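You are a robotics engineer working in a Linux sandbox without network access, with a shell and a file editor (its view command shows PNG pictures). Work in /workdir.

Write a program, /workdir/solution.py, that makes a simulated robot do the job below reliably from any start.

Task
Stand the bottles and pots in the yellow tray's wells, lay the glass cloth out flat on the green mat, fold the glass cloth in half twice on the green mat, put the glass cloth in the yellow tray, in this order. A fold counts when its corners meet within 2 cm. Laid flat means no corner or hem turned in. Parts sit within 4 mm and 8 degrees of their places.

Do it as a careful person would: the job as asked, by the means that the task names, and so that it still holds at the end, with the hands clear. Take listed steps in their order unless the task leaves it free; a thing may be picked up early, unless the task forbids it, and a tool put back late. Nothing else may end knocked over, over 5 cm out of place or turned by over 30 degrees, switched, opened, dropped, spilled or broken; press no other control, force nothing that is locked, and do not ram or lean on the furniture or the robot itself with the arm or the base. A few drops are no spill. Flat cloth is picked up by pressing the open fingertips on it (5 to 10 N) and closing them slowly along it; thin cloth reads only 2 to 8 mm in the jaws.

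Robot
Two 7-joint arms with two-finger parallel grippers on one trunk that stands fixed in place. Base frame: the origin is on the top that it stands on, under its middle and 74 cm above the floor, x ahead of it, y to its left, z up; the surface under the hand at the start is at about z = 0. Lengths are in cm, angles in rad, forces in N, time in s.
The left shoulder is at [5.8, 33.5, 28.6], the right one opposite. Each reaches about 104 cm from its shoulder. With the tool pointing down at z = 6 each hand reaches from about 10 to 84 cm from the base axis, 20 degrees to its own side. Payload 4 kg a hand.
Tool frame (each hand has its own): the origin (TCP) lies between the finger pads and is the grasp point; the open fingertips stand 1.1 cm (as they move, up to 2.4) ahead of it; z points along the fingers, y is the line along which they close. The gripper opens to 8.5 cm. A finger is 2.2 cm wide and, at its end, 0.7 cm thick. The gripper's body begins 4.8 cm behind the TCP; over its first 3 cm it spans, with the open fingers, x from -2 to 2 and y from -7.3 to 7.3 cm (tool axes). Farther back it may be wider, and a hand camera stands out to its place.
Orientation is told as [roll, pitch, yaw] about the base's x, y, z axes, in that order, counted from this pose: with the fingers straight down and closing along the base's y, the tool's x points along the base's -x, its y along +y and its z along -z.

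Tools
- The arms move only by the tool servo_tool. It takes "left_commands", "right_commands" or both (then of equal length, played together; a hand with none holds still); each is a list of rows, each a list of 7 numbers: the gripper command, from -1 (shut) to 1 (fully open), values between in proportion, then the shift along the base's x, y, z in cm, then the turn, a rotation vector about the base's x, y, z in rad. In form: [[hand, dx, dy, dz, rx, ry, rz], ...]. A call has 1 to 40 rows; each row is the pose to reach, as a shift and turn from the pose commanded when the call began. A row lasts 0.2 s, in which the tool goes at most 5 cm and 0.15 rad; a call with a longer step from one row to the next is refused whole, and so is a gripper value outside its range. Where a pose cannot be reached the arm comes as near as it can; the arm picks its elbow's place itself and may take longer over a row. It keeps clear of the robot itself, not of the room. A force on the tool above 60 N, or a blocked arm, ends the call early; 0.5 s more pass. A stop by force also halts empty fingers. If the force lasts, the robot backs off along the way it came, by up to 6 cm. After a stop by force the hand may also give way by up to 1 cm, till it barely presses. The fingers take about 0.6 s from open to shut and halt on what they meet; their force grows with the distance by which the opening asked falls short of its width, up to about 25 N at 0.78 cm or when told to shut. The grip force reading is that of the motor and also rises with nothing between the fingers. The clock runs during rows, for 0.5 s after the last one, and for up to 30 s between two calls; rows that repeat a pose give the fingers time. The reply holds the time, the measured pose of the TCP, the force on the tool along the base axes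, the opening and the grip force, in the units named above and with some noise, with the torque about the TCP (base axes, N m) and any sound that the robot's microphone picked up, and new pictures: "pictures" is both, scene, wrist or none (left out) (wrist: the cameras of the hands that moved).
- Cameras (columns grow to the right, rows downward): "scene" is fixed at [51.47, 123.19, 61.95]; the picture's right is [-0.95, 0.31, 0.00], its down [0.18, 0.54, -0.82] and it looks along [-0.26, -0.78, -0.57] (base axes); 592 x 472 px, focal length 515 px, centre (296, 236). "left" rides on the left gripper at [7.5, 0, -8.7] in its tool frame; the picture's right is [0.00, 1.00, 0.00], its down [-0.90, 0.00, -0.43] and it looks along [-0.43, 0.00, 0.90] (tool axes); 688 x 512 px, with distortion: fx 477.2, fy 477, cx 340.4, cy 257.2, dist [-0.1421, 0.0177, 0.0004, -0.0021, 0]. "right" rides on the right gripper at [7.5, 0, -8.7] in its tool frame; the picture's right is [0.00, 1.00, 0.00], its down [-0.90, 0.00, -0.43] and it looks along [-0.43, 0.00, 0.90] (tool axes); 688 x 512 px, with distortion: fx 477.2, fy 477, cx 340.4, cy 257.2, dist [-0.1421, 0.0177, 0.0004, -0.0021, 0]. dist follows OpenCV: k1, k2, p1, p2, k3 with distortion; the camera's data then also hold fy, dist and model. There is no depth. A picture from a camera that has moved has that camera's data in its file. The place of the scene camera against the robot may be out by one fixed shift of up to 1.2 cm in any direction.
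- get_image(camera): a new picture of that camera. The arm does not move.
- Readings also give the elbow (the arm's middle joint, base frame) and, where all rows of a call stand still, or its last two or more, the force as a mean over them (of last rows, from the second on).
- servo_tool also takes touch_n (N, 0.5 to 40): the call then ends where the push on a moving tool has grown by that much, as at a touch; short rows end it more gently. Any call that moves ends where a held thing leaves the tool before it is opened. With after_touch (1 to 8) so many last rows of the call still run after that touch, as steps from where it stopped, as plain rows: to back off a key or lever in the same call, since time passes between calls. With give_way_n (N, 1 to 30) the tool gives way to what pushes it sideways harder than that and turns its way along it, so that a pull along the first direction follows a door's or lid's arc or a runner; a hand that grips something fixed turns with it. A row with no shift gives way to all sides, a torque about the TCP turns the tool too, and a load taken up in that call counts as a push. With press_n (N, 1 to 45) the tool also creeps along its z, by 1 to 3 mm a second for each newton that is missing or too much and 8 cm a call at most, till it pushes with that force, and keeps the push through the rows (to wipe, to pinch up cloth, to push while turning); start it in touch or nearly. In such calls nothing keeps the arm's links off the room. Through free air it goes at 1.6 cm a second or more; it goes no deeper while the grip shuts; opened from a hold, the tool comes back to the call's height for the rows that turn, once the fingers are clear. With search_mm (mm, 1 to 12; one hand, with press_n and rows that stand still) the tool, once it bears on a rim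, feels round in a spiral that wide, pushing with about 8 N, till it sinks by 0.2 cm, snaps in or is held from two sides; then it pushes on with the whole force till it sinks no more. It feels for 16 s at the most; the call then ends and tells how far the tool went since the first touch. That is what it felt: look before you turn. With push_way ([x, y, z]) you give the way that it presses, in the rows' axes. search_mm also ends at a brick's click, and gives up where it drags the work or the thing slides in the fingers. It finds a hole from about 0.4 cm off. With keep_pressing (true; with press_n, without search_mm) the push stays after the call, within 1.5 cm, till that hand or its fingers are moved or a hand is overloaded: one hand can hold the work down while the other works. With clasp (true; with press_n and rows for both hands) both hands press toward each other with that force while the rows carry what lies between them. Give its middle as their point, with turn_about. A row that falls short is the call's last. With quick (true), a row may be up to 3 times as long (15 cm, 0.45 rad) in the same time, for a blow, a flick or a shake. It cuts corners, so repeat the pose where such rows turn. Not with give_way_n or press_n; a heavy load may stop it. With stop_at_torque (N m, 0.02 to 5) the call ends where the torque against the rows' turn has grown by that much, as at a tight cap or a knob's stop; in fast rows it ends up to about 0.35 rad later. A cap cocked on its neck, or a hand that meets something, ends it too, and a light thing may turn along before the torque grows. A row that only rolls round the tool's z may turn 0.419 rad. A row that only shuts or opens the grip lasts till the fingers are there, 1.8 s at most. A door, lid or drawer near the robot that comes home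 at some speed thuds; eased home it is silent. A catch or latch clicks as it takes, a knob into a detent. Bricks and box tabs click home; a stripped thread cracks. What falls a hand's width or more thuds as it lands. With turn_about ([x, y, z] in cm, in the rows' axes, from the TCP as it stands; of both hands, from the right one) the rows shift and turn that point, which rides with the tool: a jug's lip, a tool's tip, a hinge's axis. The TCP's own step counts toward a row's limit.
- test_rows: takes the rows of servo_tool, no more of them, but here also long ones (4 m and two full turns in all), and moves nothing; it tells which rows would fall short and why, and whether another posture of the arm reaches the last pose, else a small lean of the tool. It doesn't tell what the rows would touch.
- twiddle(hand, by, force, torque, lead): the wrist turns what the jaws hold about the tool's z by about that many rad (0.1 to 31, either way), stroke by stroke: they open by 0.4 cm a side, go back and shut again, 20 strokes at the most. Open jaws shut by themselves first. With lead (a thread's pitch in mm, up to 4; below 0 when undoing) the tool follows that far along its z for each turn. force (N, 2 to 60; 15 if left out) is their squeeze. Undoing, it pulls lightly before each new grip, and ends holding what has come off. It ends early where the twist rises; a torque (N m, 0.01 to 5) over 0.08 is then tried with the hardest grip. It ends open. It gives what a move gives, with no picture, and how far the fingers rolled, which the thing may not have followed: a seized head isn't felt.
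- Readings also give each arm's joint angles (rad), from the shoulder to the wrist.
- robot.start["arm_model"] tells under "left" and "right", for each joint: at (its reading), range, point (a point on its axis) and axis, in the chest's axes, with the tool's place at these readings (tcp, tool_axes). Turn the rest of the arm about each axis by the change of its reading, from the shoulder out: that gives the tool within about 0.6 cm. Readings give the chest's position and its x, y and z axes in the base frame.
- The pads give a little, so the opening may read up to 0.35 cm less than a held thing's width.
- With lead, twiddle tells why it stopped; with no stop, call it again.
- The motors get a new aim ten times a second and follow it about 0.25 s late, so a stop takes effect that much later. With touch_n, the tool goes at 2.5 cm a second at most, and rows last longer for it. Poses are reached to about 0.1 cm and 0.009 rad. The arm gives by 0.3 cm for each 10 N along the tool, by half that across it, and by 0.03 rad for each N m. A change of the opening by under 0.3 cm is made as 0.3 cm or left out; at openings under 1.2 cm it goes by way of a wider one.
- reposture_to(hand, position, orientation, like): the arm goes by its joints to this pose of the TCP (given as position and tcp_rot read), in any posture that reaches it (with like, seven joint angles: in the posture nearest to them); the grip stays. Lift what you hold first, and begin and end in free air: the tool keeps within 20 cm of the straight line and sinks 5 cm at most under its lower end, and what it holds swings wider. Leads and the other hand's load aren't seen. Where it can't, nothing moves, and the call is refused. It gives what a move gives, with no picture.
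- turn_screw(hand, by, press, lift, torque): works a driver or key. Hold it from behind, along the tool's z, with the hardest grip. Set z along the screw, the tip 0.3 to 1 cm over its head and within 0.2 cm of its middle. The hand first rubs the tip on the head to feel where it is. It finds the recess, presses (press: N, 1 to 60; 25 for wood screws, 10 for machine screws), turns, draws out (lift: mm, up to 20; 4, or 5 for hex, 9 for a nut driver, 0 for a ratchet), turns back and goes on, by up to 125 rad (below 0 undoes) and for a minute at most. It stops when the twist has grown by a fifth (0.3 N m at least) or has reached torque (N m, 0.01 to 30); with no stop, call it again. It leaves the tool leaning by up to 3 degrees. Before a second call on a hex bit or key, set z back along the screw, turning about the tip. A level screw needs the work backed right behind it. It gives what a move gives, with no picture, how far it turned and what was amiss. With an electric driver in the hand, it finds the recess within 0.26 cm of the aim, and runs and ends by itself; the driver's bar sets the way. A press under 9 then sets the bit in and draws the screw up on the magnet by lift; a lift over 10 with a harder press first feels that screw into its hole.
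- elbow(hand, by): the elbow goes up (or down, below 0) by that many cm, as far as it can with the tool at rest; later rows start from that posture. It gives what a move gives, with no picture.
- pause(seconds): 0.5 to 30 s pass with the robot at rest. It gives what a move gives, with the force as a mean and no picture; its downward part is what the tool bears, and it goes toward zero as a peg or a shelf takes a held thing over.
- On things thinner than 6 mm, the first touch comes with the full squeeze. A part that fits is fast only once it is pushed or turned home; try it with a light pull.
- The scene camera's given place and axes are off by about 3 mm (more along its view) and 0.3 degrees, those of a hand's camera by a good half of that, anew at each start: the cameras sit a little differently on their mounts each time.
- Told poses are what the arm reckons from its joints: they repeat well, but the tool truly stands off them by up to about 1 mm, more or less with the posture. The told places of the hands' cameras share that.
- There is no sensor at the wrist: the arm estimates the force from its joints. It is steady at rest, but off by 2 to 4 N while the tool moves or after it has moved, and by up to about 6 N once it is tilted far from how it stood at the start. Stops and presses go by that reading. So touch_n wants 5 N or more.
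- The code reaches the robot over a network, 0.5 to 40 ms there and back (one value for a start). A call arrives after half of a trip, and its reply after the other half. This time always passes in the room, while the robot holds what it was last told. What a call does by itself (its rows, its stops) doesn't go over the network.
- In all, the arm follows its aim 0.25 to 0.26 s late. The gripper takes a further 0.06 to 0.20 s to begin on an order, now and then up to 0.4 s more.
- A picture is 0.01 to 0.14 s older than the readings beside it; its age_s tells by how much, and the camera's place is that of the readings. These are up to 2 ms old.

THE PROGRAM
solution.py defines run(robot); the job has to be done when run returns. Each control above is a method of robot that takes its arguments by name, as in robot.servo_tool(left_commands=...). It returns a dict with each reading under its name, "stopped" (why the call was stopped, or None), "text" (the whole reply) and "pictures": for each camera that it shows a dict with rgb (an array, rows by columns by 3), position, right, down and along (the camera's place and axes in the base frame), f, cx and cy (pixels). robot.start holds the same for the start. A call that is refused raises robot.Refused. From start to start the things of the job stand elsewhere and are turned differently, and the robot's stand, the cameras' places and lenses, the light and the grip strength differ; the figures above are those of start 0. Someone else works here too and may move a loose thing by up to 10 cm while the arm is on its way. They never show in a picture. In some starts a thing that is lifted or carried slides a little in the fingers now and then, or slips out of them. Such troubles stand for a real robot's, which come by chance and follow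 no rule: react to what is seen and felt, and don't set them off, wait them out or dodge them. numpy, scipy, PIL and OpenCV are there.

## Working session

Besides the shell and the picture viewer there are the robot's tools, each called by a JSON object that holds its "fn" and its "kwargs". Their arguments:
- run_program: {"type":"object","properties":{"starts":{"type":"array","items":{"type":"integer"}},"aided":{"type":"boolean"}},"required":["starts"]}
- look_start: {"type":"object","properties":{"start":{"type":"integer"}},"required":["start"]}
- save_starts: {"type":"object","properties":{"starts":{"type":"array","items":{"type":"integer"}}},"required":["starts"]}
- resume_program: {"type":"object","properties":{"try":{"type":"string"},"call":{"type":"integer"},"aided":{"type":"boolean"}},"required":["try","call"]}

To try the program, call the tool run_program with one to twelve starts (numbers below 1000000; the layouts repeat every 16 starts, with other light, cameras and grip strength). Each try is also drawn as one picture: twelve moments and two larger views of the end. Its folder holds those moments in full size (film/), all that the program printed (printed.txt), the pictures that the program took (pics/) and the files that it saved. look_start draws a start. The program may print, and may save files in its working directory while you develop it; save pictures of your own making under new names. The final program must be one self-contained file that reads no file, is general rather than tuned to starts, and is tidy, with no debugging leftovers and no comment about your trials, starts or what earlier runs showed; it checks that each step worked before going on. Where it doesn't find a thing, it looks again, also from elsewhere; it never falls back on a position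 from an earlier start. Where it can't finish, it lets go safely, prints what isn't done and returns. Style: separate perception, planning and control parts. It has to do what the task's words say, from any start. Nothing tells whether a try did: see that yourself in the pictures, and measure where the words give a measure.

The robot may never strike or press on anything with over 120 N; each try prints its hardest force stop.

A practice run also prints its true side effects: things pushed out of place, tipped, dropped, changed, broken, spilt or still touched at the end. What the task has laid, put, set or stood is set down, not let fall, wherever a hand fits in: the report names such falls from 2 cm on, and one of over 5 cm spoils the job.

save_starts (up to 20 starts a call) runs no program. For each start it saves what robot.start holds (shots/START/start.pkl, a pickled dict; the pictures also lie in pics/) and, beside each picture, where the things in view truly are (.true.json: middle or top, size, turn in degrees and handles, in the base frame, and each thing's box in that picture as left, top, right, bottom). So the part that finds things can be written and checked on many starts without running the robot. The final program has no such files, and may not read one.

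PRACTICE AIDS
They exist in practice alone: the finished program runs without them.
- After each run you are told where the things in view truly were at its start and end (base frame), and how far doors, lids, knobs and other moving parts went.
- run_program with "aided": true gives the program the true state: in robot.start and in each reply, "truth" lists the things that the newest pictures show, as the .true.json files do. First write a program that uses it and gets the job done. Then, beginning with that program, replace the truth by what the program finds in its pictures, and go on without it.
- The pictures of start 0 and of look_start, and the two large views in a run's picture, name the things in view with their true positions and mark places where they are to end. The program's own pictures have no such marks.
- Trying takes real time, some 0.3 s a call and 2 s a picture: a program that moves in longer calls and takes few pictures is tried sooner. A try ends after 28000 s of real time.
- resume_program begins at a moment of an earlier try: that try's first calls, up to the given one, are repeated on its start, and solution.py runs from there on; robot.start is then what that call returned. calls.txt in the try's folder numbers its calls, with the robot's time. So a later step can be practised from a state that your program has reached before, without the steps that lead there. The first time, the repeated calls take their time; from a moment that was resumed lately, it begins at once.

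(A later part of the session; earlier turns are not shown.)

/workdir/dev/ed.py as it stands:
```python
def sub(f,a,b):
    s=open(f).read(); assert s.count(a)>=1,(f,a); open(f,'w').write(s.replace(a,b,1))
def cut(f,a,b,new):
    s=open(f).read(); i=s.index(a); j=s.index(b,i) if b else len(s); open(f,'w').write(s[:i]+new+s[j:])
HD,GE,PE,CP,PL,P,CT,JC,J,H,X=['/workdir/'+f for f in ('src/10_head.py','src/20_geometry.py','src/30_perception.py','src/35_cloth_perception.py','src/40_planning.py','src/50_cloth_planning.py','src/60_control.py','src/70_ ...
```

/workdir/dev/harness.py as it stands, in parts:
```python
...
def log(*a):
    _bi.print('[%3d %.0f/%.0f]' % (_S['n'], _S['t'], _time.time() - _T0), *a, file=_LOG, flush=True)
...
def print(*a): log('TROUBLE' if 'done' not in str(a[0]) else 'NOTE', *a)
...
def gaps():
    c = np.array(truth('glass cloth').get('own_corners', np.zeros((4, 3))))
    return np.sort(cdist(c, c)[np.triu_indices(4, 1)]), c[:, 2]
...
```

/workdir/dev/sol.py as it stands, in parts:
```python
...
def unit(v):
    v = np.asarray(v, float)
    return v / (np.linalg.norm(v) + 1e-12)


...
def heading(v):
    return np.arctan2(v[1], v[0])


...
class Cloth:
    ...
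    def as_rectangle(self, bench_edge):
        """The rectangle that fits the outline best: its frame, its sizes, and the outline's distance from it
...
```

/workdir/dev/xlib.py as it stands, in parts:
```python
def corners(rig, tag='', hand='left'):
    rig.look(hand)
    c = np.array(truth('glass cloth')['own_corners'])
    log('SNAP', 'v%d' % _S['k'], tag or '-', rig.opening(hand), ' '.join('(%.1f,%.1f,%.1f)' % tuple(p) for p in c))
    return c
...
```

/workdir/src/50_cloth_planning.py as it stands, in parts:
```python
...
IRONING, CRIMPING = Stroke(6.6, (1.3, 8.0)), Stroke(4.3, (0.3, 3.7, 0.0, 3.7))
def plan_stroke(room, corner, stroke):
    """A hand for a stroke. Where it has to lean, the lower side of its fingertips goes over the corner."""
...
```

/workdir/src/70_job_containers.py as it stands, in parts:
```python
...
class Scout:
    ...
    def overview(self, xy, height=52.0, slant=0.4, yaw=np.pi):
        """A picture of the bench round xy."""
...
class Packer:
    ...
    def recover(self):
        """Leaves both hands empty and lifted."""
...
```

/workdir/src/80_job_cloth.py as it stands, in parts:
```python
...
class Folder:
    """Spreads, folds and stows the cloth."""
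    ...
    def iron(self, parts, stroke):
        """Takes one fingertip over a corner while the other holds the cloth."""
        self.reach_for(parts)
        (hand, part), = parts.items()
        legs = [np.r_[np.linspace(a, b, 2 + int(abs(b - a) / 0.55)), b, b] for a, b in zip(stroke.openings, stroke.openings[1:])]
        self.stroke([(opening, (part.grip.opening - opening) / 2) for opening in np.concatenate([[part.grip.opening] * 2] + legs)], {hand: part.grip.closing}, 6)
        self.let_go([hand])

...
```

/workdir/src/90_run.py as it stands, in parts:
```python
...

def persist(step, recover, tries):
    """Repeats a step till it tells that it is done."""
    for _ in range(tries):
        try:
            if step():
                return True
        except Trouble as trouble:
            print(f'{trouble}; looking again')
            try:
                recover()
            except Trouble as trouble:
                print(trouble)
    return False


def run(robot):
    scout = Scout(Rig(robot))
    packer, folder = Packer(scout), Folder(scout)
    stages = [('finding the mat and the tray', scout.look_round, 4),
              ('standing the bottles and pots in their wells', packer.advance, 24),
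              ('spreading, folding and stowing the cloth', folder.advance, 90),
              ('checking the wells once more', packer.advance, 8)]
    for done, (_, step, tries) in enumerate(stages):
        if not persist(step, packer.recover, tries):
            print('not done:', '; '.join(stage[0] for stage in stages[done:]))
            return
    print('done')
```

```bash
cd /workdir/dev; cat build.sh; sed -n 120,200p harness.py; cat xlib.py | head -60
```

```text
#!/bin/bash
cd /workdir
if [ -z "$1" ]; then cat src/*.py > solution.py; else cat src/*.py dev/harness.py dev/xlib.py dev/$1.py > solution.py; fi
cat src/*.py > dev/sol.py
python3 -m py_compile solution.py && python3 dev/fake.py | grep -v '\[\]$' | grep -v "\['STEP', 'yaw'\]" | cut -c1-200; date
    room.mat = Frame(np.array(mat, float), 0); room.bench_edge = mat[0] + 24; room.tray = Frame(np.array(mat) + [5, 34.5], 0)
    room.board_votes[[i for i, p in enumerate(BOARD_PLACES) if abs(p.origin[0] + 26.1) < .3 and p.origin[1] == 2 and p.yaw == 0][0]] = 1
    scout.packed = set(CONTAINERS)
    for k in CONTAINERS: room.standing[k] = room.well_foot(k)
    scout.rig.mount_error['left'] = np.r_[mount, 0, 0, 0][:6]
    log('BEGUN')
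    return scout

def gaps():
    c = np.array(truth('glass cloth').get('own_corners', np.zeros((4, 3))))
    return np.sort(cdist(c, c)[np.triu_indices(4, 1)]), c[:, 2]
_let_go = Folder.let_go
def _spy_let_go(self, hands):
    _let_go(self, hands)
    if SNAPS:
        for h in hands: snap(self.rig, h, 'risen-' + h[0])
Folder.let_go = _spy_let_go
SNAPS = False
trace(Folder, 'folds_seen', 9, lambda a, r: 'gaps %s z %s' % gaps())

_iron = Folder.iron
def _spy_iron(self, parts, stroke):
    log('IRON', {h: (_short(p.grip.xy), _short(p.hold)) for h, p in parts.items()}, 'crimp' if stroke is CRIMPING else 'iron'); _iron(self, parts, stroke)
trace(Folder, 'look_at_corner', 1, lambda a, r: 'v%d %s' % (_S['k'], true_corner(a[1])))
Folder.iron = _spy_iron
import os as _os, re as _re
_m = _re.search(r'start(\d+)', _os.getcwd()); START = int(_m.group(1)) if _m else -1

_slide = Folder.slide
def _spy_slide(self, parts):
    if parts: log('SLIDE', {h: (_short(p.grip.xy), _short(p.hold), _short(p.poses[-1][0])) for h, p in parts.items()})
    _slide(self, parts)
Folder.slide = _spy_slide
_ease = Rig.ease
def _spy_ease(self, goals, opening):
    def pics(tag):
        for h in goals: state(self, tag + '-' + h[0], h)
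    if SNAPS: pics('before%.0f' % opening)
    r = _ease(self, goals, opening); log('EASE', opening, [self.opening(h) for h in goals])
    if SNAPS: pics('after%.0f' % opening)
    return r
Rig.ease = _spy_ease

def true_corner(xy):
    if not truth('glass cloth'): return ''
    c = cs(); i = int(np.argmin(norm(c[:, :2] - xy))); tip, inward = ideal(i)
    return 'c%d inset %.2f z %.2f' % (i, (c[i, :2] - tip) @ inward, c[i, 2])
def corners(rig, tag='', hand='left'):
    rig.look(hand)
    c = np.array(truth('glass cloth')['own_corners'])
    log('SNAP', 'v%d' % _S['k'], tag or '-', rig.opening(hand), ' '.join('(%.1f,%.1f,%.1f)' % tuple(p) for p in c))
    return c
def scene(rig, tag):
    cv2.imwrite('scene_%s.png' % tag, rig.robot.get_image(camera='scene')['pictures']['scene']['rgb'][..., ::-1])
def do_cloth(folder, n, strict=False):
    if strict: folder.spread = lambda cloth: 1 / 0
    for k in range(n):
        try:
            if folder.advance(): log('DONE'); return
        except Trouble as e:
            log('TROUBLE', e)
    folder.look_at_cloth()
def variant(n, name='q'):
    import random
    try:
        p = '/workdir/dev/queue_' + name
        k = len(open(p).read()); open(p, 'a').write('x'); log('NOTE queue', k)
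    except Exception as e:
        k = random.SystemRandom().randrange(n); log('NOTE random', k, e)
    return k % n
def side_camera(rig, xy=(36, 5), yaw=np.pi / 2, z=12):
    axes = np.column_stack([UP, np.cross(at(direction(yaw)), UP), at(direction(yaw))])
    rig.travel('right', (at(xy, z), axes))
def state(rig, tag, hand='right'):
    rig.look(hand); c = np.array(truth('glass cloth')['own_corners'])
    log('SNAP', 'v%d' % _S['k'], tag, '%.2f' % rig.opening('left'), 'gap %.1f' % gaps()[0][-1], ' '.join('(%.1f,%.1f,%.1f)' % tuple(p) for p in c))
def filmed(f, every):
    follow = f.follow
    def g(paths, speed):
        n = len(next(iter(paths.values())))
        marks = sorted(set([int(round(s * n)) for s in every] + [0, n]))
        for a, b in zip(marks, marks[1:]):
            follow({h: p[a:b] for h, p in paths.items()}, speed); state(f.rig, 'way%d' % b)
    f.follow = g
def tb(rig, tag, T, hand='right'):
    rig.look(hand); c = np.array(truth('glass cloth')['own_corners']); B = [i for i in range(4) if i not in T]
    log('SNAP', 'v%d' % _S['k'], tag, 'gap %.1f' % gaps()[0][-1], 'T-B', c[T].mean(0) - c[B].mean(0), 'pairs %.1f %.1f' % (norm(c[T[0]] - c[T[1]]), norm(c[B[0]] - c[B[1]])), ' '.join('(%.1f,%.1f,%.1f)' % tuple(p) for p in c))
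MATS = {0: (23.5, 43), 1: (23.5, 38), 5: (23.5, 38), 8: (23.5, 33), 10: (18.5, 38)}
def begin(robot):
    scout = resumed(robot, MATS.get(START % 16, (23.5, 43)), (0, 0.1, -0.1)); f = Folder(scout)
    return f, f.rig, f.room
def cs(): return np.array(truth('glass cloth')['own_corners'])
def both(rig, tag): state(rig, tag, 'left'); state(rig, tag, 'right')
def watcher(rig, xy=(52, 13), a=2.05, z=6):
    rig.travel('right', (at(xy, z), np.column_stack([UP, np.cross(at(direction(a)), UP), at(direction(a))])))
def aimed(u, elevation, side=1):
    """fingers along heading u and down by elevation; camera to the left (side 1) or right of u"""
    z = at(direction(u) * np.cos(elevation), -np.sin(elevation)); x = side * at(left_of(direction(u)))
    return np.column_stack([x, np.cross(z, x), z])
def tips_at(spot, axes, opening=0.0): return np.asarray(spot, float) - fingertip_reach(opening) * axes[:, 2], axes
def slerp(a, b, s): return Rotation.from_rotvec(s * turn_between(a, b)).as_matrix() @ a
def swivel(f, pivot, press_at, closing, angle, opening=6.0, force=4):
    rig, room = f.rig, f.room
    _, grip, hold = min(pinch_holds(room, 'left', [Grip(press_at, closing, opening, 0.0, None)]), key=lambda o: o[0] + abs(wrist_twist(room.arms['left'], press_at, o[2].yaw + angle / 2)) * 0.1)
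    down = pinching_pose(room, grip, hold)
    rig.travel('left', raised(down, 4), opening); rig.try_move({'left': [raised(down, 0.6)]}, speed=5, touch_n=8)
    p, a = rig.aim['left']; c = at(pivot, p[2])
```

```bash
cd /workdir/dev; cat > t_snap.py <<'E'
CLOTH_TRIES = 40
def corner_snaps(f, corner, centre, tag, ways):
    inward = unit(centre - corner)
    for name, ahead, height, slant, yaw in ways:
        try:
            f.scout.overview(corner + ahead * inward, height, slant, yaw=heading(inward * [0.6, 1]) + yaw)
            log('CSNAP', 'v%d' % _S['k'], tag, name, corner, inward, 'gaps %s z %s' % gaps())
        except Trouble as e:
            log('CSNAP none', tag, name, e)
_work = Folder.work_from_edge
def _snap_work(self, shape):
    key = self.folds, self.rejected, len(self.tried), str(self.tried[-1:])
    if getattr(self, 'snapped', None) != key:
        self.snapped = key
        if self.folds == 1:
            for i in (1, 2): corner_snaps(self, shape.corners[i], shape.corners[i] + [-5, 5 * (3 - 2 * i)], 'strip%d' % i, [('out', 3, 22, 0.85, 0)])
        else:
            corner_snaps(self, shape.corners[3], shape.frame.origin, 'packet', [('out', 3, 22, 0.85, 0), ('top', 1, 24, 0.2, 0)])
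            stroke = (IRONING, CRIMPING, None)[START % 3]
            parts = stroke and plan_stroke(self.room, shape.corners[3], stroke)
            if parts:
                self.iron(parts, stroke)
                corner_snaps(self, shape.corners[3], shape.frame.origin, 'ironed', [('out', 3, 22, 0.85, 0)])
                return
    return _work(self, shape)
Folder.work_from_edge = _snap_work
_advance = Folder.advance
def _snap_advance(self):
    r = _advance(self)
    if r:
        shape = self.room.cloth.as_rectangle(self.room.bench_edge)
        corner_snaps(self, shape.corners[0], shape.frame.origin, 'tray', [('out', 3, 24, 0.8, 0.3), ('top', 1, 26, 0.2, 0.3)])
    return r
Folder.advance = _snap_advance
E
cat > /tmp/p.py <<'E'
from ed import *
X='/workdir/src/90_run.py'
cut(X,'def persist(','def run(','''def persist(step, recover, tries):
    """Repeats a step till it tells that it is done. It gives up early where the same trouble keeps coming."""
    troubles = []
    for _ in range(tries):
        try:
            if step():
                return True
            troubles = []
        except Trouble as trouble:
            print(f'{trouble}; looking again')
            troubles.append(str(trouble))
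            try:
                recover()
            except Trouble as another:
                print(another)
        if troubles[-8:] == 8 * troubles[-1:] != []:
            break
    return False


''')
sub(X,"if troubles[-8:] == 8 * troubles[-1:] != []:","if troubles and troubles.count(troubles[-1]) == 8:")
E
PYTHONPATH=.:$PYTHONPATH python3 /tmp/p.py; ./build.sh t_snap; cat e15.py | head -30; (timeout 200 python3 e15.py 8 10 2>&1 | tail -20)
```

```text
unused: ['aimed', 'begin', 'both', 'do_cloth', 'drag', 'filmed', 'fold2_watch', 'level_axes', 'pinch_corner', 'press_corner', 'rel', 'scene', 'shake', 'side_camera', 'slerp', 'swivel', 'tips_at', 'var
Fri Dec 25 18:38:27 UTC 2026
from e7 import *
import sol,sys,json,glob
for s in map(int,sys.argv[1:]):
    T={}
    for f in glob.glob('../shots/%d/pics/*.true.json'%s):
        j=json.load(open(f))
        for t in (j if isinstance(j,list) else j['things']): T[t['name']+('_top' if 'top' in t else '')]=t
    mat={1:(23.5,38),5:(23.5,38),8:(23.5,33),10:(18.5,38)}.get(s,(23.5,43)); r=mk(mat); r.standing={}
    for k in CONTAINERS:
        if k.name in T: r.standing[k]=at(T[k.name]['centre'][:2])
    out=[]
    for k in list(r.standing):
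        p=plan_holds(r,'left',k,r.standing[k],r.well_foot(k)); out.append('%s %s %s'%(k.name[:4],r.standing[k][:2],p and '%.2f'%p[0].lean)); r.standing[k]=r.well_foot(k)
    print(s,out,flush=True)
8 ['resi [11.9  6.4] 0.00', 'hard [ 2.3 62.8] 0.00', 'pigm [11.1 -7.1] 0.00', 'gel  [ 3.3 73.3] 0.00']
10 ['resi [ 5.9 11.5] -0.45', 'hard [ 2.1 68.6] 0.00', 'pigm [ 8.2 -1.4] -0.45', 'gel  [ 0.6 76.5] 0.00']
```

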